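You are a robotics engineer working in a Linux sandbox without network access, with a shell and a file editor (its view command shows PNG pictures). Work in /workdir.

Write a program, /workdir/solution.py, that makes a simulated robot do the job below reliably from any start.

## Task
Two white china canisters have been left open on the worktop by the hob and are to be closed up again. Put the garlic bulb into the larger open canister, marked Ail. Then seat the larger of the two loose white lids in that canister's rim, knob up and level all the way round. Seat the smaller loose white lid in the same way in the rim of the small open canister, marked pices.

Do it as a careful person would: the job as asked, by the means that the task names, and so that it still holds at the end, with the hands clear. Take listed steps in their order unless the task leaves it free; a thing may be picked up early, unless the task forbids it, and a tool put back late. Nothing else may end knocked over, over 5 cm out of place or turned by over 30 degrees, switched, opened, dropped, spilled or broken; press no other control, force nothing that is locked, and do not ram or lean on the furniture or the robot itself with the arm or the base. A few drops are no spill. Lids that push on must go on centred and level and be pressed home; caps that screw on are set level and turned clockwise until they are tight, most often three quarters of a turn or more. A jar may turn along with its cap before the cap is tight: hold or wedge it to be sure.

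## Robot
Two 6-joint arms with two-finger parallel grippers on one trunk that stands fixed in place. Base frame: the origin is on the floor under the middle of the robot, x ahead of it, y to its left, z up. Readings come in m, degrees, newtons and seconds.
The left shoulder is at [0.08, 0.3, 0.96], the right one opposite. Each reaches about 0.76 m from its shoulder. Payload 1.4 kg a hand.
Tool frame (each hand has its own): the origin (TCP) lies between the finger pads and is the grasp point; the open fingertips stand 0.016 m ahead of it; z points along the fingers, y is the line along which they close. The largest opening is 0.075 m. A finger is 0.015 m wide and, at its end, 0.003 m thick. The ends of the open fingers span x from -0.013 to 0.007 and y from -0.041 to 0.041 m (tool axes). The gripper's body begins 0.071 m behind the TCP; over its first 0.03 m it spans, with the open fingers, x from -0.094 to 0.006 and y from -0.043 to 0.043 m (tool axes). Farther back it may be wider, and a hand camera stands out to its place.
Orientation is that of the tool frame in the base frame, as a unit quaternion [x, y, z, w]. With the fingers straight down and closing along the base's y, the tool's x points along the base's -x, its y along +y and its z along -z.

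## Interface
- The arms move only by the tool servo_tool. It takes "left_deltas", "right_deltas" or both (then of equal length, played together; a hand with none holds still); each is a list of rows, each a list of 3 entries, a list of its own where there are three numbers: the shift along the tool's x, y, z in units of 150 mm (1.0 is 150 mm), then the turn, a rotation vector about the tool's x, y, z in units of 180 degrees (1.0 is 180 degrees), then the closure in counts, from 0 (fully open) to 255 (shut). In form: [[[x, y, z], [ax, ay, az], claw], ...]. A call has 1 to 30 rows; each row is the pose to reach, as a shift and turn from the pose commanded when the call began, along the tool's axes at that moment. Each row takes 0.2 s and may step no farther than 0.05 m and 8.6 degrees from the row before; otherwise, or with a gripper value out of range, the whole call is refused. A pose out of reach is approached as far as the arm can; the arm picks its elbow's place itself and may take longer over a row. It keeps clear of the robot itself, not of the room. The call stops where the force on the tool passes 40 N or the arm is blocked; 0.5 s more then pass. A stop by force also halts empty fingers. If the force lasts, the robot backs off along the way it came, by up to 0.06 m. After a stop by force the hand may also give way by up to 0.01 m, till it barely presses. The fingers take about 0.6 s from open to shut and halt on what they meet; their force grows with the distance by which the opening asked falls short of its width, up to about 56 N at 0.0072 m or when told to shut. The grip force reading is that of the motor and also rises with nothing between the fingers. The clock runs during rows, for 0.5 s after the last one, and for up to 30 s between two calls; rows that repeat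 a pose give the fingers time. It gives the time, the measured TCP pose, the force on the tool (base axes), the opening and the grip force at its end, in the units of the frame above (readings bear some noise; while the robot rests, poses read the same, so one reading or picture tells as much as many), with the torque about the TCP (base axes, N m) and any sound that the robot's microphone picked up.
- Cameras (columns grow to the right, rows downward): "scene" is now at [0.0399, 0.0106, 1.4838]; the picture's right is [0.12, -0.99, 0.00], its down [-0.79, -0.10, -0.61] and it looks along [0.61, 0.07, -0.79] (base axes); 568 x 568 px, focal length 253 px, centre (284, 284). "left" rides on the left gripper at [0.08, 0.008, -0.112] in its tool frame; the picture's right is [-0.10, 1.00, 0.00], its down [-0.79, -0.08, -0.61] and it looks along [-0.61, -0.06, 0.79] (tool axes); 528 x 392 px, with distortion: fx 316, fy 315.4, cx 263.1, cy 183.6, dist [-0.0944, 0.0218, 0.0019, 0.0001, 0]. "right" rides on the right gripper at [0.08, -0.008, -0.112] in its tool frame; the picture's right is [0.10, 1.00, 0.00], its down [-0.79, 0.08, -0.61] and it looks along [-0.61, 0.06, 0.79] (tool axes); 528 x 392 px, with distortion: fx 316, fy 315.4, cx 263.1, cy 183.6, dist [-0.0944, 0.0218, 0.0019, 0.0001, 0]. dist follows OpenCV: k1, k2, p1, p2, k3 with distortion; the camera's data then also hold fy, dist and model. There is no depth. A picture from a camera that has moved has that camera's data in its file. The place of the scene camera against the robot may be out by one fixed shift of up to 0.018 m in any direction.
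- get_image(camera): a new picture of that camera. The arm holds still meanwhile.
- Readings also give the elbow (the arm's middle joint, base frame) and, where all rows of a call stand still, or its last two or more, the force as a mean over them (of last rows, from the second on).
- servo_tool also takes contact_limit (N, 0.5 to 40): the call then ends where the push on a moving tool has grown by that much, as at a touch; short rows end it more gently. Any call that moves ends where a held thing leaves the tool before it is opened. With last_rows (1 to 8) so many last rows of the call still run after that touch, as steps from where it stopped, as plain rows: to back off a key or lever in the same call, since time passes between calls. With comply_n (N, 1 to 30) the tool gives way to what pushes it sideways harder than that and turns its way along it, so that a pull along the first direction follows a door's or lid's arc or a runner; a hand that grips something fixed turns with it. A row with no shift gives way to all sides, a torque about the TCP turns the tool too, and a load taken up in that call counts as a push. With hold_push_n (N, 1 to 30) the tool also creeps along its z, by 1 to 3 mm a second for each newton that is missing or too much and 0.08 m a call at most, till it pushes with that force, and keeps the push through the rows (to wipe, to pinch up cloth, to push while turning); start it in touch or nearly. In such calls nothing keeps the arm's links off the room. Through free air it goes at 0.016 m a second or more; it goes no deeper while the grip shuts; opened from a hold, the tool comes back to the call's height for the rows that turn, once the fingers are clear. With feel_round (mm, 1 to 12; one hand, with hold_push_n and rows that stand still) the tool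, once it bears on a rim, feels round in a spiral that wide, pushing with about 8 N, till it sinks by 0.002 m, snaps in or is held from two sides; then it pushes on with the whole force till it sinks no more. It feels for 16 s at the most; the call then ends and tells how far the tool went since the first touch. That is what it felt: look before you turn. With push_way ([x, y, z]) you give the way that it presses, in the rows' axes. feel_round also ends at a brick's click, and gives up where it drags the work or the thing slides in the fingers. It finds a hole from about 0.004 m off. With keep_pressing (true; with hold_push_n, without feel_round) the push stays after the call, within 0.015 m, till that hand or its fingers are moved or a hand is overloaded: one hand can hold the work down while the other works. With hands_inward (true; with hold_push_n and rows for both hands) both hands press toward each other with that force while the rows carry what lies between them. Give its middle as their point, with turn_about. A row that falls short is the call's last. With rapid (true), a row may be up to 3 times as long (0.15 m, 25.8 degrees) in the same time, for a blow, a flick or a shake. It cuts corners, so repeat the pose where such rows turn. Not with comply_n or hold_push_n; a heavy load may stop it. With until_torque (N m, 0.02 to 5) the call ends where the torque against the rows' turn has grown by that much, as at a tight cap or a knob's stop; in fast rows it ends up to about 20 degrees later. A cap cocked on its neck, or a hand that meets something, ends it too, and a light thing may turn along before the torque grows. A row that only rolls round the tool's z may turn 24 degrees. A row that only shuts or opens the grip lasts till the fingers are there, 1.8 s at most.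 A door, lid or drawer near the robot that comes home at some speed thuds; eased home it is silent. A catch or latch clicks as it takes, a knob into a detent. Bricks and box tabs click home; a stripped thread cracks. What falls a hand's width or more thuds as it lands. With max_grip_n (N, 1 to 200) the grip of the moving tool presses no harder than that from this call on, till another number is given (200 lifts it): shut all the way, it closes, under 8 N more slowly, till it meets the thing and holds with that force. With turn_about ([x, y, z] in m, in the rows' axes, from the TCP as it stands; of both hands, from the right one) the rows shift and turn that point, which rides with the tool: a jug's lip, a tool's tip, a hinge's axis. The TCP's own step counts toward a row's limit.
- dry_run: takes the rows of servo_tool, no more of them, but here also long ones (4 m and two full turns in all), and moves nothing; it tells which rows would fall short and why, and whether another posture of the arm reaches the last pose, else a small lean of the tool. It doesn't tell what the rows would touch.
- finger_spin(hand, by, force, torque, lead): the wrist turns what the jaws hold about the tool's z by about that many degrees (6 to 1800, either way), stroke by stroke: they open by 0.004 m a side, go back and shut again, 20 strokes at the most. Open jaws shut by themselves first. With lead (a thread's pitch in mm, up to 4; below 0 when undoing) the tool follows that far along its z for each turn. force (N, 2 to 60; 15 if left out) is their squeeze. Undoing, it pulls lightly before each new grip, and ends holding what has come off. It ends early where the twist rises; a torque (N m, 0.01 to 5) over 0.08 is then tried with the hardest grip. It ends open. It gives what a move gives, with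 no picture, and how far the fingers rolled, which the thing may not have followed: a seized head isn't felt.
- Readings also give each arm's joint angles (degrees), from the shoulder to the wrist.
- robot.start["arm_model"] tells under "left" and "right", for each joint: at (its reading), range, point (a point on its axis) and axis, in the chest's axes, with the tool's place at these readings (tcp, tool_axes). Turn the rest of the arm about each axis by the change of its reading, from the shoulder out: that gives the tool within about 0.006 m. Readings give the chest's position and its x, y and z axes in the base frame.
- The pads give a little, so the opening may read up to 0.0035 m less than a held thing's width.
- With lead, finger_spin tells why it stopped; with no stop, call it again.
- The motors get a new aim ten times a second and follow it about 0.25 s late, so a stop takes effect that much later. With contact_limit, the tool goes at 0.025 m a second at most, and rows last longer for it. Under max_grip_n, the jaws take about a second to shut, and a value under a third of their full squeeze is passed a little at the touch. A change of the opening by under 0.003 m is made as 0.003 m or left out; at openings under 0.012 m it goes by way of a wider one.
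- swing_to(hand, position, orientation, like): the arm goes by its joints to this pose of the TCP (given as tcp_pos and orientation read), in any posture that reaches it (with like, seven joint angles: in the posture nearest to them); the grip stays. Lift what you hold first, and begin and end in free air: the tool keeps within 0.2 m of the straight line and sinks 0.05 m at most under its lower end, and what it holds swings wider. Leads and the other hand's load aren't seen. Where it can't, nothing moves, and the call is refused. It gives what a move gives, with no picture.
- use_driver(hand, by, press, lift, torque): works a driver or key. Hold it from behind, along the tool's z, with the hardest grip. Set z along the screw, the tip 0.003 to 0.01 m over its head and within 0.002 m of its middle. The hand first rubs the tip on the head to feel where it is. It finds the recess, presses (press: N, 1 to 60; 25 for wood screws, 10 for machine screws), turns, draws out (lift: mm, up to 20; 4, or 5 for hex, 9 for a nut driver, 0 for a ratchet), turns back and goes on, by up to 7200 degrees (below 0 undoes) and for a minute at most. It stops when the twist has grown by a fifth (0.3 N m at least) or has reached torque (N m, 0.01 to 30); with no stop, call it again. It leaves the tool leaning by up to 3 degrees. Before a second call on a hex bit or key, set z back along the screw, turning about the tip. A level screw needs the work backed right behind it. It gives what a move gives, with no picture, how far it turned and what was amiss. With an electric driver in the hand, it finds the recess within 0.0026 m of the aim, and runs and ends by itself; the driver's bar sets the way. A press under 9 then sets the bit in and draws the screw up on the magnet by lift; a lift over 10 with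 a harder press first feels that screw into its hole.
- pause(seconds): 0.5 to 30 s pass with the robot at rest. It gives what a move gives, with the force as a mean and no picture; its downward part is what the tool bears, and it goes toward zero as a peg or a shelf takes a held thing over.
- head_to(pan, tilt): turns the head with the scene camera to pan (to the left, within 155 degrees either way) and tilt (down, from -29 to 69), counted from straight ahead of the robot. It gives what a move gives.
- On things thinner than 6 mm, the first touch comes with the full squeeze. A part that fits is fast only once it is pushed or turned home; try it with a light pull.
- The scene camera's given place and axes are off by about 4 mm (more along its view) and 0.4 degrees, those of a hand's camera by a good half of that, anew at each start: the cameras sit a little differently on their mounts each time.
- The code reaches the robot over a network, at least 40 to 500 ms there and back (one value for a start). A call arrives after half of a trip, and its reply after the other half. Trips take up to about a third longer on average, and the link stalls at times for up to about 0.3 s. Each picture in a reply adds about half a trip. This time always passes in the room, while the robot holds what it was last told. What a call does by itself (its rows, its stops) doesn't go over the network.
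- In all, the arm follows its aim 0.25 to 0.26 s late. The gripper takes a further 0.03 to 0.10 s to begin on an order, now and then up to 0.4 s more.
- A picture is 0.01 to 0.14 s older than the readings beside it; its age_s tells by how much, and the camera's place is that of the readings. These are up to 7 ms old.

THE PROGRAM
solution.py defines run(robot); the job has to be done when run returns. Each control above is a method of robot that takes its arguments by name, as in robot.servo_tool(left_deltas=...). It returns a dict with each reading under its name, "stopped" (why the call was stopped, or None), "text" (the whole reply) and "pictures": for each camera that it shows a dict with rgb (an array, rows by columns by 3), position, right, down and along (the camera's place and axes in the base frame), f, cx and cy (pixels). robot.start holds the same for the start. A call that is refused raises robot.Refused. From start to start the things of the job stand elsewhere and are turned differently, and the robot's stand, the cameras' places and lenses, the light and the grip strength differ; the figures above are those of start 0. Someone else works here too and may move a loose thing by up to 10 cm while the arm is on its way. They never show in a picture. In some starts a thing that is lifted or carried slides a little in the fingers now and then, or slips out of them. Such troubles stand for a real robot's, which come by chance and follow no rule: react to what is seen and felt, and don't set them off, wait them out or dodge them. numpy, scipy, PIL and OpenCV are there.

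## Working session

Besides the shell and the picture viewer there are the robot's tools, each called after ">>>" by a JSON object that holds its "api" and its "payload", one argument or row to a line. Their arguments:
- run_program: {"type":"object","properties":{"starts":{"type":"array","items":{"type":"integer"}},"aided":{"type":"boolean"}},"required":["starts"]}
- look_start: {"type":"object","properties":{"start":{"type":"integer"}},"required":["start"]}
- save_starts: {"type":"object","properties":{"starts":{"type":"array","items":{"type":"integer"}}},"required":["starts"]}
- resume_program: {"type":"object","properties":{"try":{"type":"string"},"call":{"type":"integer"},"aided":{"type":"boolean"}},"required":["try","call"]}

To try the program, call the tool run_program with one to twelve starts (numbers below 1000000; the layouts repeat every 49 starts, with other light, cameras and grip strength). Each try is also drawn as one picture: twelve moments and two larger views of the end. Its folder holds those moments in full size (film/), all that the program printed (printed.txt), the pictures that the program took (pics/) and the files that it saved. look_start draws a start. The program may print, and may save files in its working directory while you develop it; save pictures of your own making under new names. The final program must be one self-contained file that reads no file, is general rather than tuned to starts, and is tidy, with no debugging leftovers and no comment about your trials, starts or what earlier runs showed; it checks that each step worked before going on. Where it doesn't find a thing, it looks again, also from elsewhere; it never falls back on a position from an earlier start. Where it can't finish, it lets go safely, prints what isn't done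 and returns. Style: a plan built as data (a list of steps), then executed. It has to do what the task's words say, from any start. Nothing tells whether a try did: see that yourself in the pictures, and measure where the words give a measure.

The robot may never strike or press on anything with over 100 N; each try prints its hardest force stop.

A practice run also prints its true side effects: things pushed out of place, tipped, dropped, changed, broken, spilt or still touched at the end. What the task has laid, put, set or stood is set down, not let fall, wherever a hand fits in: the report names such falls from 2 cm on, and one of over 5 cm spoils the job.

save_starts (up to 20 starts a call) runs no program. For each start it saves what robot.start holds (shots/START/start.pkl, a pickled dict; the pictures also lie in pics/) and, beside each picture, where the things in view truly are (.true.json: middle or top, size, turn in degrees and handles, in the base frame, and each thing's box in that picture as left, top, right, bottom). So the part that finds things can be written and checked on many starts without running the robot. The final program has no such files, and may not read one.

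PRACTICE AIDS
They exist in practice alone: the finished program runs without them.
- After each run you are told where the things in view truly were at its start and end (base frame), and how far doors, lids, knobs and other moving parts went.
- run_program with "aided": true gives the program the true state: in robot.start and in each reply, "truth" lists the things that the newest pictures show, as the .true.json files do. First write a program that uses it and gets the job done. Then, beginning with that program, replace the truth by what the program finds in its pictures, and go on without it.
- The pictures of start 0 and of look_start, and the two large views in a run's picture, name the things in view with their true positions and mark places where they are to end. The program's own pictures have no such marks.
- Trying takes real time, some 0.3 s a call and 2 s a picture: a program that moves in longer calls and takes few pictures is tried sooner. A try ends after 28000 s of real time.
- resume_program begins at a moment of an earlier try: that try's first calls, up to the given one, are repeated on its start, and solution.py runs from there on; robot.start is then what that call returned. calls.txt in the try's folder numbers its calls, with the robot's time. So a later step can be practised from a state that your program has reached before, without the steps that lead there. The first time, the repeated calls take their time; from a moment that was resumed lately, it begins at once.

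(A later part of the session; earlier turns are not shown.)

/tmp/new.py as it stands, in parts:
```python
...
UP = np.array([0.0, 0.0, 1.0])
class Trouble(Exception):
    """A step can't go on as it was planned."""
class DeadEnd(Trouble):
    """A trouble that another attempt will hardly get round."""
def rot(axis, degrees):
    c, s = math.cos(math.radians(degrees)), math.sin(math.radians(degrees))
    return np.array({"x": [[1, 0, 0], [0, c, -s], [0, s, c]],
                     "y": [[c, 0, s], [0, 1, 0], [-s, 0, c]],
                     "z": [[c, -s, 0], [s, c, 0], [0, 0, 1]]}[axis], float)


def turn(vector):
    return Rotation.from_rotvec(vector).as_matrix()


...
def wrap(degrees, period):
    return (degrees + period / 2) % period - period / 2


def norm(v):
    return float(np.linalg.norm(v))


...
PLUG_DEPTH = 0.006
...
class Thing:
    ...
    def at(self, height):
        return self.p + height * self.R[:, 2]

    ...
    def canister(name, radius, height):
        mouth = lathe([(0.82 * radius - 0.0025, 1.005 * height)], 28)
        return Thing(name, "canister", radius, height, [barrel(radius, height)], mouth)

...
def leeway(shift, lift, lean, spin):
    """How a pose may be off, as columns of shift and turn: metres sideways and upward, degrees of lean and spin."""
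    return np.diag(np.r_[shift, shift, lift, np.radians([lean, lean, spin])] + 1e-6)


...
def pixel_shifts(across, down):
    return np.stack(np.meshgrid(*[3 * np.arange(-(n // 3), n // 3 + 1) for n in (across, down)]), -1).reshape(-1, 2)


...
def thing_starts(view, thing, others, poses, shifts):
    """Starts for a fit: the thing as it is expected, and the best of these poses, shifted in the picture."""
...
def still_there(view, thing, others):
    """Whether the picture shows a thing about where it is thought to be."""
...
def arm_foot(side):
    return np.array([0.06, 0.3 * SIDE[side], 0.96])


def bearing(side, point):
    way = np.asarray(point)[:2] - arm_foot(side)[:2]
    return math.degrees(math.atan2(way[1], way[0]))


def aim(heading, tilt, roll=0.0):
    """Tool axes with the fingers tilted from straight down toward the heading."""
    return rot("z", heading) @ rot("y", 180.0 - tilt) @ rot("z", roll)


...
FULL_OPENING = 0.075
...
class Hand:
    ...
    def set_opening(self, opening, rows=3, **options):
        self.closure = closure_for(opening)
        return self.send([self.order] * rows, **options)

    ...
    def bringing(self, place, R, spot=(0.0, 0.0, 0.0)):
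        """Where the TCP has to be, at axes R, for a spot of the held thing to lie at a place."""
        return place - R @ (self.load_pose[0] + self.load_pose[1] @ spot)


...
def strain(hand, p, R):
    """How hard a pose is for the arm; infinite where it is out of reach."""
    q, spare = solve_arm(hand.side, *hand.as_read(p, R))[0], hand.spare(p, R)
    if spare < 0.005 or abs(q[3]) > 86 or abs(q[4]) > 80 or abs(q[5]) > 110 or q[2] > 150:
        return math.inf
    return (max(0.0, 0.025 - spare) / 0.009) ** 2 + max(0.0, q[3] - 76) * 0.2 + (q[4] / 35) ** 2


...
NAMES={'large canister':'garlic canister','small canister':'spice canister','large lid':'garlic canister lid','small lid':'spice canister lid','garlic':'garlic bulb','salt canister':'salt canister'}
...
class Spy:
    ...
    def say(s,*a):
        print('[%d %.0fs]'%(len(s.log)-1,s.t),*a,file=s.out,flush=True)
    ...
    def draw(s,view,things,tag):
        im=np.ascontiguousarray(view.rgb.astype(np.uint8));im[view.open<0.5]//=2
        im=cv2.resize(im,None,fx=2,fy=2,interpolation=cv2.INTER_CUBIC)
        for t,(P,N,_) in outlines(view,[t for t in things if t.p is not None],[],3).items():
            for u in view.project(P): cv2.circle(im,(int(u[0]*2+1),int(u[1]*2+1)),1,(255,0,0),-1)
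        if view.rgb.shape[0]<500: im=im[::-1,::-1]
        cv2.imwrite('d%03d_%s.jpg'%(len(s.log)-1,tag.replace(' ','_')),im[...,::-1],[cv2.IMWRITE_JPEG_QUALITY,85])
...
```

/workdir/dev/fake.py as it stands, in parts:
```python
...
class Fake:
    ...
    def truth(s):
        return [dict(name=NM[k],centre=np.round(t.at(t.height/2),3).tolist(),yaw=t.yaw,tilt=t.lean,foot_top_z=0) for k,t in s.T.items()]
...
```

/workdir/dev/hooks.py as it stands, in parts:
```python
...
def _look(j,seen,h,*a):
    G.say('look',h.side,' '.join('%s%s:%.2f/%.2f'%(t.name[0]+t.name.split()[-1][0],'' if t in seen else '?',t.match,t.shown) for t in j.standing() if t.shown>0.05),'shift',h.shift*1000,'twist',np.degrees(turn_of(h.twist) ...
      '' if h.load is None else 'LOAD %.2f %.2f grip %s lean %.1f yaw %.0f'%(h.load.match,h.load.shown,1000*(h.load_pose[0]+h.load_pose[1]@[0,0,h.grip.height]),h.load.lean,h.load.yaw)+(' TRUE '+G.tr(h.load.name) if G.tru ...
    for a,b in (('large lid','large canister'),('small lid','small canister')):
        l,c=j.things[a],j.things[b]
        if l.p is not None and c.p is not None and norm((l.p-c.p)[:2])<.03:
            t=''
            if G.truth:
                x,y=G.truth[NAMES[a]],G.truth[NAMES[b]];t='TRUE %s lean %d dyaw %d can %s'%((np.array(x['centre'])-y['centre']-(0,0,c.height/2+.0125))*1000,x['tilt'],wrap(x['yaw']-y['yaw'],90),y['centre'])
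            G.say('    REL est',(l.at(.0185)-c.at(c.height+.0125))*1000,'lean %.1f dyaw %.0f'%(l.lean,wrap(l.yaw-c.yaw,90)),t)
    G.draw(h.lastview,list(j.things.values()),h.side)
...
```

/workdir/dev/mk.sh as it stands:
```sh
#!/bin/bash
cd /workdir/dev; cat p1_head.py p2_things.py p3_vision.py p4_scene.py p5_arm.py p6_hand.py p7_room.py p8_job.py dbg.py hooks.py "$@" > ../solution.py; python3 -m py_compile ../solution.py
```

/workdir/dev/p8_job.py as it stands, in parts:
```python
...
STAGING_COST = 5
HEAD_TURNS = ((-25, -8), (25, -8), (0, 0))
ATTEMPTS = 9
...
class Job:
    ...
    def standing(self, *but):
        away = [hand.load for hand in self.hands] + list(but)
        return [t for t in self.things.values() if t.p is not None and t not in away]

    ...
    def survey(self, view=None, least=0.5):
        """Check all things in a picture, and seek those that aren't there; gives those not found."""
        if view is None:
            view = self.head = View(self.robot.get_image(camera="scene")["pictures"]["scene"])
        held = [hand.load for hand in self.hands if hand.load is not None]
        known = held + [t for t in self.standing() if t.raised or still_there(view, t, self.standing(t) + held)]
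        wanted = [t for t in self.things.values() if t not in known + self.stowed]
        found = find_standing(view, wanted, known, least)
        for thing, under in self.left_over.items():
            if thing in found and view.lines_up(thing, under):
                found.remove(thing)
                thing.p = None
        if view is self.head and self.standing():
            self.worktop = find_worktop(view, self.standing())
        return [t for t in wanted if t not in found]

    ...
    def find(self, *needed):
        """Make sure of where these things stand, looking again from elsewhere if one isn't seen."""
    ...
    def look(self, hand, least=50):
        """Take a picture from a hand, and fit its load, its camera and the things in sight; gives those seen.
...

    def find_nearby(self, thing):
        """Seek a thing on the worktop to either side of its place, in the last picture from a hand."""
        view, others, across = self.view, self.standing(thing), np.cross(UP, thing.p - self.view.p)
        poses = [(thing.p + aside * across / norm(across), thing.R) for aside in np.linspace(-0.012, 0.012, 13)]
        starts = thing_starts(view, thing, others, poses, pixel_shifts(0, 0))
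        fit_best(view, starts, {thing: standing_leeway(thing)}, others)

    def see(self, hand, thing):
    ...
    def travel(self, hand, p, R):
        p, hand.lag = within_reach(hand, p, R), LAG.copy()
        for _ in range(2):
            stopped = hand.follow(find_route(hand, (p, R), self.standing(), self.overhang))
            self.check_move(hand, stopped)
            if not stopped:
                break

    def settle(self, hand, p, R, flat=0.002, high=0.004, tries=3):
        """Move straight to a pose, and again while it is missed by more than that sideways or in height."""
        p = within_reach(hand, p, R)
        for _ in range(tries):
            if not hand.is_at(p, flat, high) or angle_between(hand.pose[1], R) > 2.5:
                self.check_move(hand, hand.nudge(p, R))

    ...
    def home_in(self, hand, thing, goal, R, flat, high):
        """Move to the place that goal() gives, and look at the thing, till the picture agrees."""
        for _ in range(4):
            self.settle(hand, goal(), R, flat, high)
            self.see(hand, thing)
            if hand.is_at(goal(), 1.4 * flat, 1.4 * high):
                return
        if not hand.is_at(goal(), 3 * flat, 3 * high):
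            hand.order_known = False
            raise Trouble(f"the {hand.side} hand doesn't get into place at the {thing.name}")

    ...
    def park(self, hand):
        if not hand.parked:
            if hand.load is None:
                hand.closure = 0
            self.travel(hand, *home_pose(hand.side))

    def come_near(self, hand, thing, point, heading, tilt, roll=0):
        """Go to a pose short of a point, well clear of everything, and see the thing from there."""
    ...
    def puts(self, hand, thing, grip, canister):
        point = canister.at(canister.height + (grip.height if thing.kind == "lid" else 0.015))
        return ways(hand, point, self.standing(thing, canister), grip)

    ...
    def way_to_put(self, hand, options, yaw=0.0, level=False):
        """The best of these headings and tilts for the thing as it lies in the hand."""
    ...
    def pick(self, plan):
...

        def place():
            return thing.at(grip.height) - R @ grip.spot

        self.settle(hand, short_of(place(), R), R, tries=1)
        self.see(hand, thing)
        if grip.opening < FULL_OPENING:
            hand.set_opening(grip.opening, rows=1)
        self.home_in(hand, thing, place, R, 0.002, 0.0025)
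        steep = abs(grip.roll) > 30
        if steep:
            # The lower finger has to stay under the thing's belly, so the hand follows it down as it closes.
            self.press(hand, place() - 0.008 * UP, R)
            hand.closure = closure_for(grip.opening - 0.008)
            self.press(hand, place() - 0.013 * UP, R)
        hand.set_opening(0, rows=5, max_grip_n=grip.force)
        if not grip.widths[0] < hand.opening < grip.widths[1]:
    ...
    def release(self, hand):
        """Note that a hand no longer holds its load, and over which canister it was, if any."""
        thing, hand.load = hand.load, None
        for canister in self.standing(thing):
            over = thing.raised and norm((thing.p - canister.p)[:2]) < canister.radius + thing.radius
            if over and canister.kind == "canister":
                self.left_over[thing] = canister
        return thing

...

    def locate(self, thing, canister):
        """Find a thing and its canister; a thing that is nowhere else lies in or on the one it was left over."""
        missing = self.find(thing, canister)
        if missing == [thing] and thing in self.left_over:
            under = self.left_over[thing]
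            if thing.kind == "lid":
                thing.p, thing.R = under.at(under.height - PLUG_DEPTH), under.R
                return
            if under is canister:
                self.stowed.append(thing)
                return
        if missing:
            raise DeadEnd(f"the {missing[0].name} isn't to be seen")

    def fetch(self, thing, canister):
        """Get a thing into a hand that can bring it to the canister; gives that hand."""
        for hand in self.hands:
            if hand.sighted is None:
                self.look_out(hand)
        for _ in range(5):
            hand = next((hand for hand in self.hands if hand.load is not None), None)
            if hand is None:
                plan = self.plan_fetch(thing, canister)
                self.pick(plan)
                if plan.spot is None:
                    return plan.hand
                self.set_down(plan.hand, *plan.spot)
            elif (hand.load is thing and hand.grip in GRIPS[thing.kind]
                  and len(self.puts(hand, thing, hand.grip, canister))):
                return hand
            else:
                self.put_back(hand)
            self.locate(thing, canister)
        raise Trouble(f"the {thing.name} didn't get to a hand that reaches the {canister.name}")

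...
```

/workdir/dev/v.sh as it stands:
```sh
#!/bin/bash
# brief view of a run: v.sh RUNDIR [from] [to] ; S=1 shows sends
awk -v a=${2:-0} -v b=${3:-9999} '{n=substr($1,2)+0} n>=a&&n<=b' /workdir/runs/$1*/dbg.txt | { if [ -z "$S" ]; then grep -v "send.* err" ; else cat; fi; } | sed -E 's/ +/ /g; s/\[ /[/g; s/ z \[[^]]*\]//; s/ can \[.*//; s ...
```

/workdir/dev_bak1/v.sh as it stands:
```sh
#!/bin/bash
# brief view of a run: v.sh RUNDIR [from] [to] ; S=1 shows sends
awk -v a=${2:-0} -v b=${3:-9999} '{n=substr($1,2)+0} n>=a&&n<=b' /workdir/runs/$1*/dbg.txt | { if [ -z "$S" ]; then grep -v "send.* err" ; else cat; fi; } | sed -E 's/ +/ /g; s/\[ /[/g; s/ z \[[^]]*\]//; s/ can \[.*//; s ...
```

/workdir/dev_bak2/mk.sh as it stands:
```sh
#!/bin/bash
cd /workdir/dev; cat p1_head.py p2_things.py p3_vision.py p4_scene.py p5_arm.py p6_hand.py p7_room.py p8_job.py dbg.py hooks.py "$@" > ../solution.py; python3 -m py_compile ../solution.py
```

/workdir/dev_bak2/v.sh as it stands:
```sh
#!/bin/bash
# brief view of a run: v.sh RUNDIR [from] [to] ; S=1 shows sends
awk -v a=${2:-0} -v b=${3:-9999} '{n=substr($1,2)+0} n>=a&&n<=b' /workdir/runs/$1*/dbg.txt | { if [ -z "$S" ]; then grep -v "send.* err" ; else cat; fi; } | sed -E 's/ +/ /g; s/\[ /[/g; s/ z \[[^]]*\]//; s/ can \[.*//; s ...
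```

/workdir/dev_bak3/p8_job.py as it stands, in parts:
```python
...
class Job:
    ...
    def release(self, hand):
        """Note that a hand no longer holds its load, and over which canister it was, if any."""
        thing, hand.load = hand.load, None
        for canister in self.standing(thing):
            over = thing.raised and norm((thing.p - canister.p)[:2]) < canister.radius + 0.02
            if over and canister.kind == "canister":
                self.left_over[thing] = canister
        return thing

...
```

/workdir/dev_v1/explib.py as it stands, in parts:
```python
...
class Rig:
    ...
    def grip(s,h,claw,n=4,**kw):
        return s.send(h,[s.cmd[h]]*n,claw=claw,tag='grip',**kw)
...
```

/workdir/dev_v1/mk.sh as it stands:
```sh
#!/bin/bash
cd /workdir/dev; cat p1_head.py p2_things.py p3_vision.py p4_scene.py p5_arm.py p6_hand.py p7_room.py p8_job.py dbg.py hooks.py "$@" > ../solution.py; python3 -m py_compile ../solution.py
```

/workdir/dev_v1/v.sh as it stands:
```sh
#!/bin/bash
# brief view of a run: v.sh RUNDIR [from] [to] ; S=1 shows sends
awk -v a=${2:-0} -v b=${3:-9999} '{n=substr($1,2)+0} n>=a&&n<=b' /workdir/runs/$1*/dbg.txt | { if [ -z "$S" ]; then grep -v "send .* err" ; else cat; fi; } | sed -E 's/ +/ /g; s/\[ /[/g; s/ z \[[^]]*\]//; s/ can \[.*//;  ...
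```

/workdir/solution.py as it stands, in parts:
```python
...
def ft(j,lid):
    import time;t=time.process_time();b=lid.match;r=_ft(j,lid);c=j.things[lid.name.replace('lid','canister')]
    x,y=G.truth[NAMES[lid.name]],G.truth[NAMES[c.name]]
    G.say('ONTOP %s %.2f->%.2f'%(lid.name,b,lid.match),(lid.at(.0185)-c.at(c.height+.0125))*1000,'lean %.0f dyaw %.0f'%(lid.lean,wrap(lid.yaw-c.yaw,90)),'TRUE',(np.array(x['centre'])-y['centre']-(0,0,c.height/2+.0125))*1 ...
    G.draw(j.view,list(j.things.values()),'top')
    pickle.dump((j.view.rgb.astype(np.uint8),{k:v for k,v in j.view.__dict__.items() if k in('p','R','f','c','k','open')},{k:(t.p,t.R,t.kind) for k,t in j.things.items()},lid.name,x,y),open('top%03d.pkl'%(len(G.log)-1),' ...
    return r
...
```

```bash
cd /workdir && cat > /tmp/e/m.py <<'E'
import sys,cv2,numpy as np
# m.py cols files... : crops of debug pictures
fs=sys.argv[2:];c=int(sys.argv[1]);ims=[]
for f in fs:
    im=cv2.imread(f);im=cv2.resize(im[200:700,200:900],(490,350),interpolation=cv2.INTER_AREA);cv2.putText(im,f.split('start')[-1][:16],(3,16),0,.5,(0,0,255),1);ims.append(im)
while len(ims)%c: ims.append(ims[0]*0)
cv2.imwrite('/tmp/m5.png',np.vstack([np.hstack(ims[i:i+c]) for i in range(0,len(ims),c)]))
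E
R=runs/049_start; python3 /tmp/e/m.py 3 ${R}1104/d108_top.jpg ${R}1104/d110_top.jpg ${R}1104/d113_top.jpg ${R}1112/d117_top.jpg ${R}1116/d045_top.jpg ${R}1116/d104_left.jpg ${R}1124/d105_top.jpg ${R}1124/d111_top.jpg ${R}1124/d119_top.jpg; dev/v.sh 049_start1116 96 114 | cut -c1-200; dev/v.sh 049_start1112 225 240 | cut -c1-200
```

```text
[98 200s] TEST askew [22. 8.4 0. ]
[98 200s] TROUBLE test: askew
[102 213s] survey lc(570,-78,25)0.00 sc(633,175,43)0.00 sl(351,423,61)0.00 gg(499,290,0)0.00 sc(761,-98,0)0.00
[102 213s] PLAN small lid cost 0.6 left grip 2/0 way [16.9 46. ] off bearing -6 off axis -45 None
[104 218s] look left sc?:0.26/1.00 sl?:0.11/1.00 gg:0.82/1.00 shift [10.9 -4.6 3.3] tilt 46 s291 
[104 218s] TROUBLE the left hand doesn't see the small lid where it was
[108 225s] survey lc(570,-78,25)0.00 sc(632,175,44)0.00 sl(351,423,61)0.00 gg(498,291,0)0.00 sc(761,-98,0)0.00
[110 228s] survey lc(570,-78,25)0.00 sc(631,176,39)0.00 sl(351,423,61)0.00 gg(498,291,0)0.00 sc(761,-98,0)0.00
[112 232s] survey lc(570,-78,25)0.00 sc(632,172,39)0.00 sl(355,389,68)0.00 gg(498,291,0)0.00 sc(761,-98,0)0.00
[112 232s] PLAN small lid cost 0.3 left grip 2/0 way [16.7 46. ] off bearing 0 off axis 38 None
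[114 237s] look left sc?:0.27/1.00 sl?:0.06/1.00 gg:0.84/1.00 shift [10.4 -5.5 3.1] tilt 47 s299 
[114 237s] TROUBLE the left hand doesn't see the small lid where it was
[225 518s] look right sc:0.90/0.22 sl?:0.32/0.60 shift [12.3 7.8 -4.8] tilt 56 s83 
[225 518s] REL est [-0.1 0.7 -0. ] lean 0.0 dyaw 0 TRUE [2. 15. 5.5] lean 16 dyaw 6
[225 518s] ONTOP small lid 0.32->0.32 [-0.1 0.7 -0. ] lean 0 dyaw 0 TRUE [2. 15. 5.5] lean 16 dyaw 6 cpu 1.5
[225 518s] TROUBLE the right hand doesn't see the small lid where it was
[229 529s] survey lc(607,-197,77)0.00 sc(632,-12,36)0.00 gg(764,53,0)0.00 sc(635,-354,0)0.00
[231 531s] survey lc(607,-197,77)0.00 sc(632,-12,36)0.00 gg(764,53,0)0.00 sc(635,-354,0)0.00
[233 535s] survey lc(607,-197,77)0.00 sc(632,-12,36)0.00 gg(769,53,0)0.00 sc(635,-354,0)0.00
[235 538s] survey lc(607,-197,77)0.00 sc(632,-12,36)0.00 sl(776,45,11)0.00 gg(769,53,0)0.00 sc(635,-354,0)0.00
[235 538s] TROUBLE no hand can bring the small lid to the small canister
```

View /tmp/m5.png

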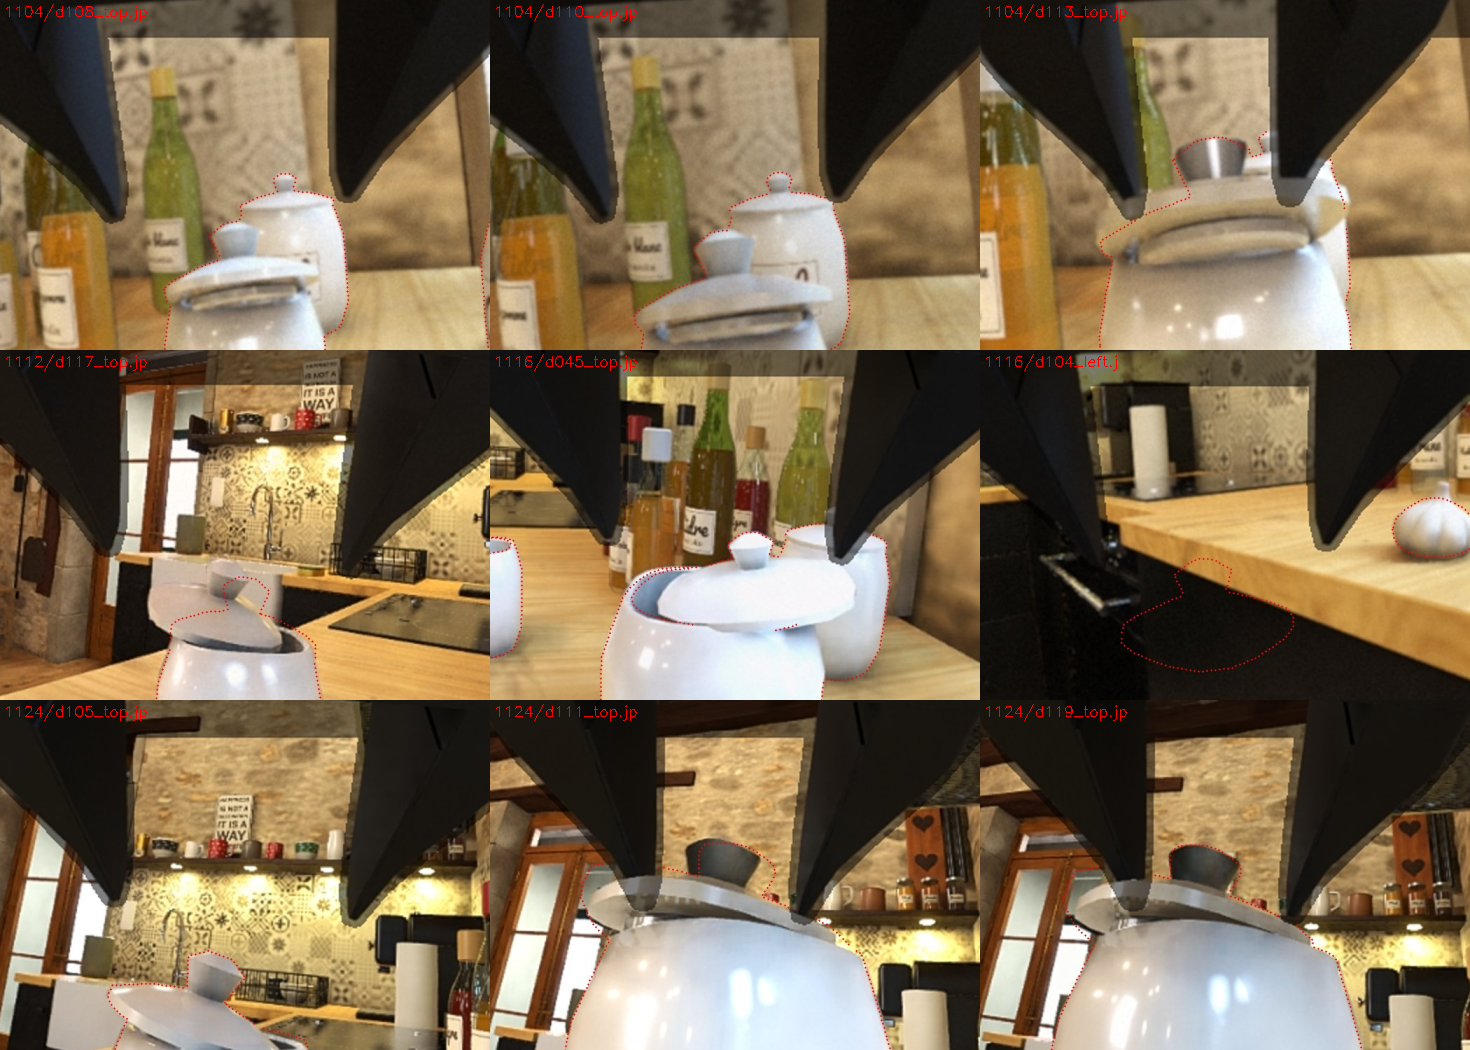

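```bash
cd /workdir && for n in 1100 1108 1116 1124; do awk '/ONTOP/{f=1} f&&/LOAD/{print; c++; if(c%2==0)f=0}' runs/049_start$n/dbg.txt | sed -E 's/ +/ /g; s/\[ /[/g; s/ z \[[^]]*\]//; s/look.*LOAD/LOAD/' | cut -c1-150; done
cp dev_bak3/p8_job.py dev/p8_job.py
python3 - <<'E'
p='/workdir/dev/p8_job.py';s=open(p).read()
def rep(a,b):
    global s
    assert s.count(a)==1,(s.count(a),a)
    s=s.replace(a,b)
rep('''        known = held + [t for t in self.standing() if t.raised or still_there(view, t, self.standing(t) + held)]
''','''        covered = [under for t, under in self.left_over.items() if t.kind == "lid" and (t.p is None or t.raised)]
        known = held + [t for t in self.standing()
                        if t.raised or t in covered or still_there(view, t, self.standing(t) + held)]
''')
rep('''    def find_nearby(self, thing):''','''    def look_down(self, hand, canister):
        """Take a picture of a canister's top from as steeply above it as the arm reaches."""
        heading, top = bearing(hand.side, canister.p), canister.at(canister.height)
        poses = [(top + rot("z", heading) @ (-back, 0, 0.11), aim(heading, tilt)) for back, tilt in DOWN_VIEWS]
        self.park(hand.other)
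        self.travel(hand, *next((pose for pose in poses if strain(hand, *pose) < 2), poses[-1]))
        self.look(hand)

    def find_across(self, lid, canister):
        """Seek a lid anywhere on a canister's rim, level or dipping into the mouth, from one hand and the other."""
        steps = canister.radius * np.linspace(-0.9, 0.9, 13)
        offsets = [np.array([x, y, 0]) for x in steps for y in steps if math.hypot(x, y) < 0.95 * canister.radius]
        poses = [(canister.at(canister.height - PLUG_DEPTH), canister.R)]
        for off, lean, yaw in itertools.product(offsets, (0, 11, 22), (0, 30, 60)):
            R = turn(math.radians(lean) * np.cross(off, UP) / (norm(off) + 1e-9)) @ rot("z", canister.yaw + yaw)
            poses.append((canister.at(canister.height - 0.002) + off, R))
        fits = []
        for hand in sorted(self.hands, key=lambda hand: norm(canister.p - arm_foot(hand.side))):
            self.look_down(hand, canister)
            others, (lid.p, lid.R) = self.standing(canister), poses[0]
            starts = thing_starts(self.view, lid, others, poses, pixel_shifts(3, 3))
            fit_best(self.view, starts, {lid: leeway(0.005, 0.002, 6, 12)}, others)
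            fits.append((lid.match, lid.p, lid.R))
            lid.p = None
            self.park(hand)
            if lid.match > 0.7:
                break
        match, p, R = max(fits, key=lambda fit: fit[0])
        if match > 0.5:
            lid.p, lid.R = p, R

    def find_nearby(self, thing):''')
rep('''HEAD_TURNS =''','''DOWN_VIEWS = ((0.05, 15), (0.08, 22), (0.11, 28), (0.14, 32), (0.18, 36), (0.22, 40), (0.27, 42), (0.33, 42))
HEAD_TURNS =''')
rep('''        hand.closure = 0
        self.come_near(hand, thing, thing.at(plan.grip.height)''','''        # Close up, a lid on a rim is too shadowed to steer by; its canister serves instead.
        guide = self.left_over.get(thing, thing) if thing.raised else thing
        hand.closure = 0
        self.come_near(hand, guide, thing.at(plan.grip.height)''')
rep('''        self.see(hand, thing)
        if grip.opening < FULL_OPENING:''','''        self.see(hand, guide)
        if grip.opening < FULL_OPENING:''')
rep("self.home_in(hand, thing, place, R, 0.002, 0.0025)","self.home_in(hand, guide, place, R, 0.002, 0.0025)")
rep("< canister.radius + 0.02\n","< canister.radius + thing.radius\n")
old=s[s.index('    def locate(self'):s.index('    def fetch(self')]
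rep(old,'''    def locate(self, thing, canister):
        """Find a thing and its canister. A thing that was left over a canister may lie on it, or out of sight in it."""
        under = self.left_over.get(thing)
        if thing.kind == "lid" and under is not None:
            thing.p = None
            if thing in self.survey(least=0.65):
                self.find_across(thing, under)
        missing = self.find(thing, canister)
        if missing == [thing] and thing.kind == "bulb" and under is canister:
            self.stowed.append(thing)
        elif missing:
            raise DeadEnd(f"the {missing[0].name} isn't to be seen")

''')
open(p,'w').write(s)
E
cat > dev/x7.py <<'E'

# practice only: lay each lid askew once, then let the program put it right
import random
_lo=Job.lay_on;_done=set()
def lo(j,h,lid,can):
    if lid.name in _done: return _lo(j,h,lid,can)
    _done.add(lid.name);rng=random.Random(int(can.p[0]*1e5)+len(_done))
    way=j.way_to_put(h,j.puts(h,lid,h.grip,can),can.yaw)
    j.come_near(h,can,can.at(can.height+.045),*way);R=aim(way[0]+rng.uniform(-12,12),way[1])
    off=rot('z',rng.uniform(0,360))[:,0]*can.radius*rng.uniform(.1,.8)
    j.travel(h,h.bringing(can.at(can.height+.04),R),R);j.look(h)
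    j.settle(h,h.bringing(can.at(can.height+.012)+off,R),R)
    h.set_opening(.048);j.release(h).p=None;G.say('TEST askew',off*1000)
    raise Trouble('test: askew')
Job.lay_on=lo
_fb=fit_best
def fit_best(view,starts,free,others=(),camera=None):
    import sys
    r=_fb(view,starts,free,others,camera);f=sys._getframe(1)
    if f.f_code.co_name=='find_across':
        j,lid,c=f.f_locals['self'],f.f_locals['lid'],f.f_locals['canister']
        x,y=G.truth[NAMES[lid.name]],G.truth[NAMES[c.name]]
        G.say('ONTOP %s %.2f/%.2f'%(lid.name,lid.match,lid.shown),(lid.at(.0185)-c.at(c.height+.0125))*1000,'lean %.0f dyaw %.0f'%(lid.lean,wrap(lid.yaw-c.yaw,90)),'TRUE',(np.array(x['centre'])-y['centre']-(0,0,c.height/2+.0125))*1000,'lean %d dyaw %d'%(x['tilt'],wrap(x['yaw']-y['yaw'],90)),'can %.2f'%c.match)
        G.draw(j.view,[lid],'top')
        pickle.dump((j.view.rgb.astype(np.uint8),{k:v for k,v in j.view.__dict__.items() if k in('p','R','f','c','k','open')},{k:(t.p,t.R,t.kind) for k,t in j.things.items()},lid.name,x,y),open('top%03d.pkl'%(len(G.log)-1),'wb'))
    return r
PLAN=PLAN[1:]
E
dev/mk.sh x7.py
```

```text
[62 142s] LOAD 0.93 0.85 grip [3.1 -0. 2. ] lean 1.7 yaw 1 TRUE [0.585, -0.197, 1.063] yaw -178 tilt 2
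[64 149s] LOAD 0.87 0.84 grip [3.1 0. 2.2] lean 9.1 yaw 2 TRUE [0.464, -0.104, 1.076] yaw -178 tilt 9
[122 286s] LOAD 0.88 0.82 grip [6.9 0. -0.6] lean 8.6 yaw 129 TRUE [0.585, 0.148, 1.03] yaw 130 tilt 8
[125 295s] LOAD 0.65 0.81 grip [6.6 0. 0.1] lean 1.8 yaw 100 TRUE [0.461, 0.208, 1.055] yaw 100 tilt 2
[69 166s] LOAD 0.82 0.82 grip [2.3 0. 1.8] lean 4.6 yaw 107 TRUE [0.617, -0.169, 1.055] yaw -73 tilt 5
[71 172s] LOAD 0.80 0.82 grip [2.3 0. 1.7] lean 10.0 yaw 99 TRUE [0.511, -0.12, 1.075] yaw -80 tilt 10
[130 297s] LOAD 0.69 0.74 grip [0.7 0. 2.8] lean 5.5 yaw 14 TRUE [0.574, 0.105, 1.043] yaw 4 tilt 10
[132 301s] LOAD 0.79 0.72 grip [1. -0. 1.8] lean 20.0 yaw -8 TRUE [0.465, 0.182, 1.057] yaw -11 tilt 20
[63 140s] LOAD 0.80 0.82 grip [3.4 0. 1.7] lean 3.1 yaw 21 TRUE [0.559, -0.1, 1.055] yaw -69 tilt 3
[65 143s] LOAD 0.87 0.82 grip [3.4 0. 1.7] lean 9.4 yaw 17 TRUE [0.422, -0.018, 1.071] yaw -72 tilt 9
[52 120s] LOAD 0.81 0.83 grip [0.6 -0. 2.1] lean 1.1 yaw 35 TRUE [0.54, -0.172, 1.064] yaw -145 tilt 1
[54 123s] LOAD 0.91 0.83 grip [0.7 0. 2. ] lean 0.6 yaw 48 TRUE [0.541, -0.226, 1.078] yaw -132 tilt 0
[126 272s] LOAD 0.38 0.85 grip [2.7 0. 3. ] lean 14.4 yaw 20 TRUE [0.703, -0.019, 1.033] yaw 130 tilt 9
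[128 275s] LOAD 0.38 0.75 grip [2.7 0. 3. ] lean 27.5 yaw 22 TRUE [0.572, -0.036, 1.055] yaw 130 tilt 27
[160 339s] LOAD 0.42 0.75 grip [2.9 -0. 3.6] lean 14.5 yaw 50 TRUE [0.567, -0.01, 1.049] yaw 150 tilt 12
[165 352s] LOAD 0.45 0.77 grip [2.9 -0. 3.6] lean 9.5 yaw 52 TRUE [0.706, -0.018, 1.019] yaw 154 tilt 5
```

>>> {"api": "run_program", "payload": {
  "starts": [1104,1112,1116,1124,1117,1127],
  "aided": true
}}

```text
start 1104: the program ran to its end; ended at 312 s after 136 calls; force stops 0; side effects: none; picture: runs/050_start1104/film.png
truly, at the start (base frame, m): garlic bulb middle [0.542, 0.315, 0.926], turned -122.0 degrees; garlic canister middle [0.528, -0.122, 0.955], turned 144.0 degrees; garlic canister lid middle [0.448, -0.009, 0.918], turned 48.0 degrees; spice canister lid middle [0.391, 0.186, 0.918], turned 175.0 degrees; spice canister middle [0.619, 0.046, 0.944], turned 158.0 degrees; dishwasher program dial middle [0.459, -0.102, 0.777], turned to 0.0 degrees (shut 0.0, open 240.0); dishwasher power button middle [0.423, -0.053, 0.771], slid to -0.0 (shut 0.0, open 0.002); dishwasher start button middle [0.664, -0.294, 0.771], slid to -0.0 (shut 0.0, open 0.002); salt canister middle [0.77, -0.091, 0.955], turned -135.0 degrees; salt canister lid middle [0.77, -0.091, 1.022], turned -135.0 degrees
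truly, at the end (base frame, m): garlic bulb middle [0.542, 0.315, 0.926], turned -122.0 degrees; garlic canister middle [0.527, -0.122, 0.955], turned 144.0 degrees; garlic canister lid middle [0.527, -0.122, 1.022], turned 54.0 degrees; spice canister lid middle [0.62, 0.042, 1.0], turned 172.0 degrees; spice canister middle [0.619, 0.046, 0.944], turned 158.0 degrees
truly, parts that move: dishwasher program dial turns from 0 (shut) to 240 (open) degrees: 0 at the start, 0 to 0 on the way, 0 at the end; dishwasher power button slides from 0 (shut) to 2 (open) mm: -0 at the start, -0 to -0 on the way, -0 at the end; dishwasher start button slides from 0 (shut) to 2 (open) mm: -0 at the start, -0 to -0 on the way, -0 at the end
seat the large lid on the large canister: test: askew
seat the small lid on the small canister: test: askew

start 1112: the program ran to its end; ended at 315 s after 131 calls; force stops 0; side effects: none; picture: runs/050_start1112/film.png
truly, at the start (base frame, m): garlic bulb middle [0.758, 0.056, 0.926], turned 88.0 degrees; garlic canister middle [0.6, -0.193, 0.955], turned -104.0 degrees; garlic canister lid middle [0.475, -0.003, 0.918], turned 23.0 degrees; spice canister lid middle [0.387, 0.156, 0.918], turned 66.0 degrees; spice canister middle [0.625, -0.007, 0.944], turned -143.0 degrees; dishwasher start button middle [0.362, -0.377, 0.771], slid to -0.0 (shut 0.0, open 0.002); dishwasher program dial middle [0.353, -0.097, 0.777], turned to 0.0 degrees (shut 0.0, open 240.0); salt canister middle [0.629, -0.35, 0.955], turned -180.0 degrees; salt canister lid middle [0.629, -0.35, 1.022], turned -180.0 degrees
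truly, at the end (base frame, m): garlic bulb middle [0.758, 0.056, 0.926], turned 88.0 degrees; garlic canister middle [0.6, -0.193, 0.955], turned -104.0 degrees; garlic canister lid middle [0.598, -0.194, 1.022], turned -13.0 degrees; spice canister lid middle [0.626, -0.01, 1.0], turned 35.0 degrees; spice canister middle [0.625, -0.007, 0.944], turned -143.0 degrees; salt canister lid middle [0.629, -0.35, 1.022], turned -180.0 degrees; dishwasher program dial middle [0.353, -0.097, 0.777], turned to 0.0 degrees (shut 0.0, open 240.0); salt canister middle [0.629, -0.35, 0.955], turned -180.0 degrees
truly, parts that move: dishwasher start button slides from 0 (shut) to 2 (open) mm: -0 at the start, -0 to -0 on the way, -0 at the end; dishwasher program dial turns from 0 (shut) to 240 (open) degrees: 0 at the start, 0 to 0 on the way, 0 at the end
seat the large lid on the large canister: test: askew
seat the small lid on the small canister: test: askew

start 1116: the program ran to its end; ended at 294 s after 138 calls; force stops 0; side effects: none; picture: runs/050_start1116/film.png
truly, at the start (base frame, m): garlic bulb middle [0.486, 0.289, 0.926], turned 36.0 degrees; garlic canister middle [0.556, -0.083, 0.955], turned 120.0 degrees; garlic canister lid middle [0.443, 0.018, 0.918], turned -45.0 degrees; spice canister lid middle [0.372, 0.089, 0.918], turned -135.0 degrees; spice canister middle [0.586, 0.163, 0.944], turned -131.0 degrees; dishwasher program dial middle [0.459, -0.031, 0.777], turned to 0.0 degrees (shut 0.0, open 240.0); dishwasher start button middle [0.664, -0.223, 0.771], slid to -0.0 (shut 0.0, open 0.002); salt canister middle [0.747, -0.102, 0.955], turned -135.0 degrees; salt canister lid middle [0.747, -0.102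, 1.022], turned -135.0 degrees
truly, at the end (base frame, m): garlic bulb middle [0.486, 0.289, 0.926], turned 36.0 degrees; garlic canister middle [0.557, -0.083, 0.955], turned 120.0 degrees; garlic canister lid middle [0.553, -0.084, 1.022], turned -55.0 degrees; spice canister lid middle [0.586, 0.163, 1.0], turned -132.0 degrees; spice canister middle [0.586, 0.163, 0.944], turned -131.0 degrees
truly, parts that move: dishwasher program dial turns from 0 (shut) to 240 (open) degrees: 0 at the start, 0 to 0 on the way, 0 at the end; dishwasher start button slides from 0 (shut) to 2 (open) mm: -0 at the start, -0 to -0 on the way, -0 at the end; dishwasher power button slides from 0 (shut) to 2 (open) mm: -0 at the start, -0 to -0 on the way, -0 at the end
seat the large lid on the large canister: test: askew
seat the small lid on the small canister: test: askew

start 1124: the program ran to its end; ended at 249 s after 106 calls; force stops 0; side effects: none; picture: runs/050_start1124/film.png
truly, at the start (base frame, m): garlic bulb middle [0.789, 0.084, 0.926], turned 37.0 degrees; garlic canister middle [0.577, -0.189, 0.955], turned -134.0 degrees; garlic canister lid middle [0.536, -0.014, 0.918], turned -131.0 degrees; spice canister lid middle [0.672, 0.217, 0.918], turned 119.0 degrees; spice canister middle [0.711, -0.021, 0.944], turned 149.0 degrees; dishwasher start button middle [0.512, -0.327, 0.771], slid to -0.0 (shut 0.0, open 0.002); dishwasher program dial middle [0.503, -0.047, 0.777], turned to 0.0 degrees (shut 0.0, open 240.0); dishwasher power button middle [0.512, 0.013, 0.771], slid to -0.0 (shut 0.0, open 0.002); salt canister middle [0.73, -0.327, 0.955], turned -180.0 degrees; salt canister lid middle [0.73, -0.327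, 1.022], turned -180.0 degrees
truly, at the end (base frame, m): garlic bulb middle [0.789, 0.084, 0.926], turned 37.0 degrees; garlic canister middle [0.641, -0.146, 0.955], turned -136.0 degrees; garlic canister lid middle [0.643, -0.146, 1.022], turned -137.0 degrees; spice canister lid middle [0.713, -0.022, 1.0], turned 62.0 degrees; spice canister middle [0.711, -0.021, 0.944], turned 149.0 degrees
truly, parts that move: dishwasher start button slides from 0 (shut) to 2 (open) mm: -0 at the start, -0 to -0 on the way, -0 at the end; dishwasher program dial turns from 0 (shut) to 240 (open) degrees: 0 at the start, 0 to 0 on the way, 0 at the end; dishwasher power button slides from 0 (shut) to 2 (open) mm: -0 at the start, -0 to -0 on the way, -0 at the end
seat the large lid on the large canister: the right hand doesn't see the large canister where it was
seat the small lid on the small canister: test: askew

start 1117: the program ran to its end; ended at 520 s after 215 calls; force stops 0; side effects: none; picture: runs/050_start1117/film.png
truly, at the start (base frame, m): garlic bulb middle [0.738, 0.221, 0.926], turned 164.0 degrees; garlic canister middle [0.745, -0.042, 0.955], turned -70.0 degrees; garlic canister lid middle [0.521, -0.049, 0.918], turned 83.0 degrees; spice canister lid middle [0.56, 0.124, 0.918], turned -147.0 degrees; spice canister middle [0.705, 0.11, 0.944], turned 52.0 degrees; dishwasher program dial middle [0.601, -0.173, 0.777], turned to 0.0 degrees (shut 0.0, open 240.0)
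truly, at the end (base frame, m): garlic bulb middle [0.738, 0.221, 0.926], turned 164.0 degrees; garlic canister middle [0.745, -0.042, 0.955], turned -70.0 degrees; garlic canister lid middle [0.745, -0.04, 1.022], turned 109.0 degrees; spice canister lid middle [0.702, 0.113, 1.0], turned -128.0 degrees; spice canister middle [0.705, 0.109, 0.944], turned 51.0 degrees
truly, parts that move: dishwasher program dial turns from 0 (shut) to 240 (open) degrees: 0 at the start, 0 to 0 on the way, 0 at the end; dishwasher power button slides from 0 (shut) to 2 (open) mm: -0 at the start, -0 to -0 on the way, -0 at the end
seat the large lid on the large canister: test: askew
seat the large lid on the large canister: the large lid isn't seated true
seat the small lid on the small canister: test: askew
seat the small lid on the small canister: the small lid isn't seated true

start 1127: the program ran to its end; ended at 378 s after 154 calls; force stops 0; side effects: none; picture: runs/050_start1127/film.png
truly, at the start (base frame, m): garlic bulb middle [0.583, 0.235, 0.926], turned -77.0 degrees; garlic canister middle [0.579, -0.145, 0.955], turned -61.0 degrees; garlic canister lid middle [0.442, 0.001, 0.918], turned -134.0 degrees; spice canister lid middle [0.338, 0.148, 0.918], turned 153.0 degrees; spice canister middle [0.648, 0.124, 0.944], turned 166.0 degrees; dishwasher program dial middle [0.459, -0.102, 0.777], turned to 0.0 degrees (shut 0.0, open 240.0); dishwasher power button middle [0.423, -0.053, 0.771], slid to -0.0 (shut 0.0, open 0.002); salt canister middle [0.778, -0.141, 0.955], turned -135.0 degrees; salt canister lid middle [0.778, -0.141, 1.022], turned -135.0 degrees
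truly, at the end (base frame, m): garlic bulb middle [0.583, 0.235, 0.926], turned -77.0 degrees; garlic canister middle [0.579, -0.145, 0.955], turned -61.0 degrees; garlic canister lid middle [0.578, -0.145, 1.022], turned -150.0 degrees; spice canister lid middle [0.646, 0.124, 1.0], turned 164.0 degrees; spice canister middle [0.648, 0.124, 0.944], turned 166.0 degrees
truly, parts that move: dishwasher program dial turns from 0 (shut) to 240 (open) degrees: 0 at the start, 0 to 0 on the way, 0 at the end; dishwasher power button slides from 0 (shut) to 2 (open) mm: -0 at the start, -0 to -0 on the way, -0 at the end; dishwasher start button slides from 0 (shut) to 2 (open) mm: -0 at the start, -0 to -0 on the way, -0 at the end
seat the large lid on the large canister: test: askew
seat the large lid on the large canister: the large lid isn't seated true
seat the small lid on the small canister: test: askew
```

```bash
cd /workdir && for d in runs/050_*; do echo "== $d"; grep -E "ONTOP|TROUBLE" $d/dbg.txt | grep -v test: | sed -E 's/ +/ /g; s/\[ /[/g; s/ grip .*//' | cut -c1-170 | head -12; done; python3 /tmp/e/m.py 4 $(ls runs/050_*/d*_top.jpg | head -16)
```

```text
== runs/050_start1104
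[31 81s] ONTOP large lid 0.60/0.78 [6.4 -17.6 4.4] lean 14 dyaw -3 TRUE [7. -17. 3.5] lean 15 dyaw -5 can 0.67
[34 96s] ONTOP large lid 0.88/1.00 [5.3 -14.6 6.5] lean 12 dyaw -3 TRUE [7. -17. 3.5] lean 15 dyaw -5 can 0.56
[102 242s] ONTOP small lid 0.80/0.79 [-3.3 10.1 4. ] lean 17 dyaw 3 TRUE [-2. 9. 3.5] lean 17 dyaw 7 can 0.61
== runs/050_start1112
[37 94s] ONTOP large lid 0.81/1.00 [15. -4.4 0.5] lean 8 dyaw 1 TRUE [11. -5. 2.5] lean 8 dyaw 5 can 0.61
[90 216s] ONTOP small lid 0.63/0.74 [3. 13.1 2. ] lean 14 dyaw 5 TRUE [-3. 10. 3.5] lean 16 dyaw 4 can 0.71
[93 229s] ONTOP small lid 0.79/1.00 [-6.2 11.6 4.8] lean 16 dyaw 26 TRUE [-3. 10. 3.5] lean 16 dyaw 4 can 0.71
== runs/050_start1116
[34 87s] ONTOP large lid 0.96/0.71 [25.9 7.4 1.7] lean 13 dyaw 0 TRUE [21. 4. 3.5] lean 13 dyaw 0 can 0.67
[92 209s] ONTOP small lid 0.54/1.00 [-7. -5.8 6.8] lean 7 dyaw 34 TRUE [-6. -8. 2.5] lean 14 dyaw 5 can 0.61
[95 223s] ONTOP small lid 0.88/1.00 [-5.4 -7.2 2.1] lean 13 dyaw 1 TRUE [-6. -8. 2.5] lean 14 dyaw 5 can 0.78
== runs/050_start1117
[36 95s] ONTOP large lid 0.71/1.00 [14.6 13.9 3.3] lean 12 dyaw -4 TRUE [12. 14. 3.5] lean 14 dyaw -2 can 0.57
[70 169s] TROUBLE the large lid isn't seated true
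[76 185s] ONTOP large lid 0.74/1.00 [-3. -5.5 -1.8] lean 0 dyaw -13 TRUE [-3. -4. -0.5] lean 0 dyaw -15 can 0.63
[132 318s] ONTOP small lid 0.72/1.00 [3.9 13.2 5.9] lean 13 dyaw 2 TRUE [9. 12. 3.5] lean 17 dyaw -5 can 0.70
[175 415s] TROUBLE the small lid isn't seated true
[181 430s] ONTOP small lid 0.69/1.00 [-12.3 0.1 7.2] lean 10 dyaw 2 TRUE [-3. -4. 2.5] lean 10 dyaw 3 can 0.66
[184 445s] ONTOP small lid 0.89/1.00 [-9.5 -8.4 3.4] lean 11 dyaw 0 TRUE [-3. -4. 2.5] lean 10 dyaw 3 can 0.67
== runs/050_start1124
[23 57s] TROUBLE the right hand doesn't see the large canister where it was
[70 166s] ONTOP small lid 0.79/1.00 [17.6 -0.4 0. ] lean 14 dyaw -2 TRUE [9. -3. 3.5] lean 15 dyaw -5 can 0.58
== runs/050_start1127
[32 88s] ONTOP large lid 0.76/0.69 [17. -29.1 6.1] lean 13 dyaw -4 TRUE [17. -29. 5.5] lean 15 dyaw -3 can 0.72
[60 153s] TROUBLE the large lid isn't seated true
[66 166s] ONTOP large lid 0.56/0.75 [-1.8 4.3 0.7] lean 0 dyaw 5 TRUE [-1. 5. -0.5] lean 0 dyaw 2 can 0.40
[69 179s] ONTOP large lid 0.85/1.00 [1.4 1.9 -1.7] lean 3 dyaw 2 TRUE [-1. 5. -0.5] lean 0 dyaw 2 can 0.57
[122 305s] ONTOP small lid 0.73/1.00 [0.4 -1.8 -1.3] lean 8 dyaw 0 TRUE [-14. 3. 3.5] lean 16 dyaw -14 can 0.70
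```

```bash
cd /workdir && diff dev_bak3/p8_job.py dev/p8_job.py | grep -c '^[<>]'; tail -3 solution.py | cut -c1-100; python3 /tmp/e/m.py 4 $(ls runs/050_*/d*_top.jpg | tail -12); for n in 1117 1127; do echo == $n; grep -E "REL|TROUBLE|ONTOP|PLAN" runs/050_start$n/dbg.txt | sed -E 's/ +/ /g; s/\[ /[/g; s/ can \[.*//; s/ grip .*//' | cut -c1-120 | awk '/TROUBLE|ONTOP|PLAN/{if(l)print l; print; l=""; next}{l=$0} END{print l}'; done
```

```text
65
        pickle.dump((j.view.rgb.astype(np.uint8),{k:v for k,v in j.view.__dict__.items() if k in('p'
    return r
PLAN=PLAN[1:]
== 1117
[9 30s] PLAN large lid cost 18.0 right
[25 63s] REL est [-6.7 -8. 39. ] lean 25.1 dyaw -9 TRUE [-9. -9. 39.5] lean 25 dyaw -6
[28 71s] TROUBLE test: askew
[36 95s] ONTOP large lid 0.71/1.00 [14.6 13.9 3.3] lean 12 dyaw -4 TRUE [12. 14. 3.5] lean 14 dyaw -2 can 0.57
[38 106s] PLAN large lid cost 18.4 right
[70 169s] REL est [-4.4 -5. -0.6] lean 0.6 dyaw -16 TRUE [-3. -4. -0.5] lean 0 dyaw -15
[70 169s] TROUBLE the large lid isn't seated true
[76 185s] ONTOP large lid 0.74/1.00 [-3. -5.5 -1.8] lean 0 dyaw -13 TRUE [-3. -4. -0.5] lean 0 dyaw -15 can 0.63
[78 194s] PLAN large lid cost 14.4 right
[104 248s] REL est [0.8 2.2 -0.5] lean 1.0 dyaw -1 TRUE [0. 2. -0.5] lean 0 dyaw -1
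[106 255s] PLAN small lid cost 5.1 left
[120 286s] REL est [-3.2 -1.7 42.4] lean 8.6 dyaw -1 TRUE [-6. -1. 43.5] lean 8 dyaw -2
[124 295s] TROUBLE test: askew
[132 318s] ONTOP small lid 0.72/1.00 [3.9 13.2 5.9] lean 13 dyaw 2 TRUE [9. 12. 3.5] lean 17 dyaw -5 can 0.70
[134 327s] PLAN small lid cost 2.0 left
[175 415s] REL est [-0.2 -4.3 1.4] lean 9.7 dyaw 1 TRUE [-3. -4. 2.5] lean 10 dyaw 3
[175 415s] TROUBLE the small lid isn't seated true
[181 430s] ONTOP small lid 0.69/1.00 [-12.3 0.1 7.2] lean 10 dyaw 2 TRUE [-3. -4. 2.5] lean 10 dyaw 3 can 0.66
[184 445s] ONTOP small lid 0.89/1.00 [-9.5 -8.4 3.4] lean 11 dyaw 0 TRUE [-3. -4. 2.5] lean 10 dyaw 3 can 0.67
[186 456s] PLAN small lid cost 2.0 left
[214 513s] REL est [-1.7 3.3 -1.1] lean 0.9 dyaw 1 TRUE [-3. 4. -0.5] lean 0 dyaw 1
== 1127
[9 31s] PLAN large lid cost 0.1 right
[23 61s] REL est [-1.4 3.3 44. ] lean 1.0 dyaw -3 TRUE [-2. 3. 43.5] lean 1 dyaw -3
[26 69s] TROUBLE test: askew
[32 88s] ONTOP large lid 0.76/0.69 [17. -29.1 6.1] lean 13 dyaw -4 TRUE [17. -29. 5.5] lean 15 dyaw -3 can 0.72
[34 96s] PLAN large lid cost 2.7 right
[60 153s] REL est [-0.2 5.6 -0.2] lean 0.2 dyaw 2 TRUE [-1. 5. -0.5] lean 0 dyaw 2
[60 153s] TROUBLE the large lid isn't seated true
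[66 166s] ONTOP large lid 0.56/0.75 [-1.8 4.3 0.7] lean 0 dyaw 5 TRUE [-1. 5. -0.5] lean 0 dyaw 2 can 0.40
[69 179s] ONTOP large lid 0.85/1.00 [1.4 1.9 -1.7] lean 3 dyaw 2 TRUE [-1. 5. -0.5] lean 0 dyaw 2 can 0.57
[71 188s] PLAN large lid cost 0.2 right
[95 237s] REL est [-0.8 0.2 -0.2] lean 0.1 dyaw 1 TRUE [-1. 0. -0.5] lean 0 dyaw 1
[97 242s] PLAN small lid cost 0.7 left
[112 277s] REL est [-10. -2.3 35.9] lean 1.3 dyaw -9 TRUE [-11. -2. 36.5] lean 2 dyaw -9
[116 291s] TROUBLE test: askew
[122 305s] ONTOP small lid 0.73/1.00 [0.4 -1.8 -1.3] lean 8 dyaw 0 TRUE [-14. 3. 3.5] lean 16 dyaw -14 can 0.70
[124 315s] PLAN small lid cost 0.8 left
[153 372s] REL est [-1.8 0.6 -1.5] lean 2.5 dyaw -3 TRUE [-2. 0. -0.5] lean 0 dyaw -2
```

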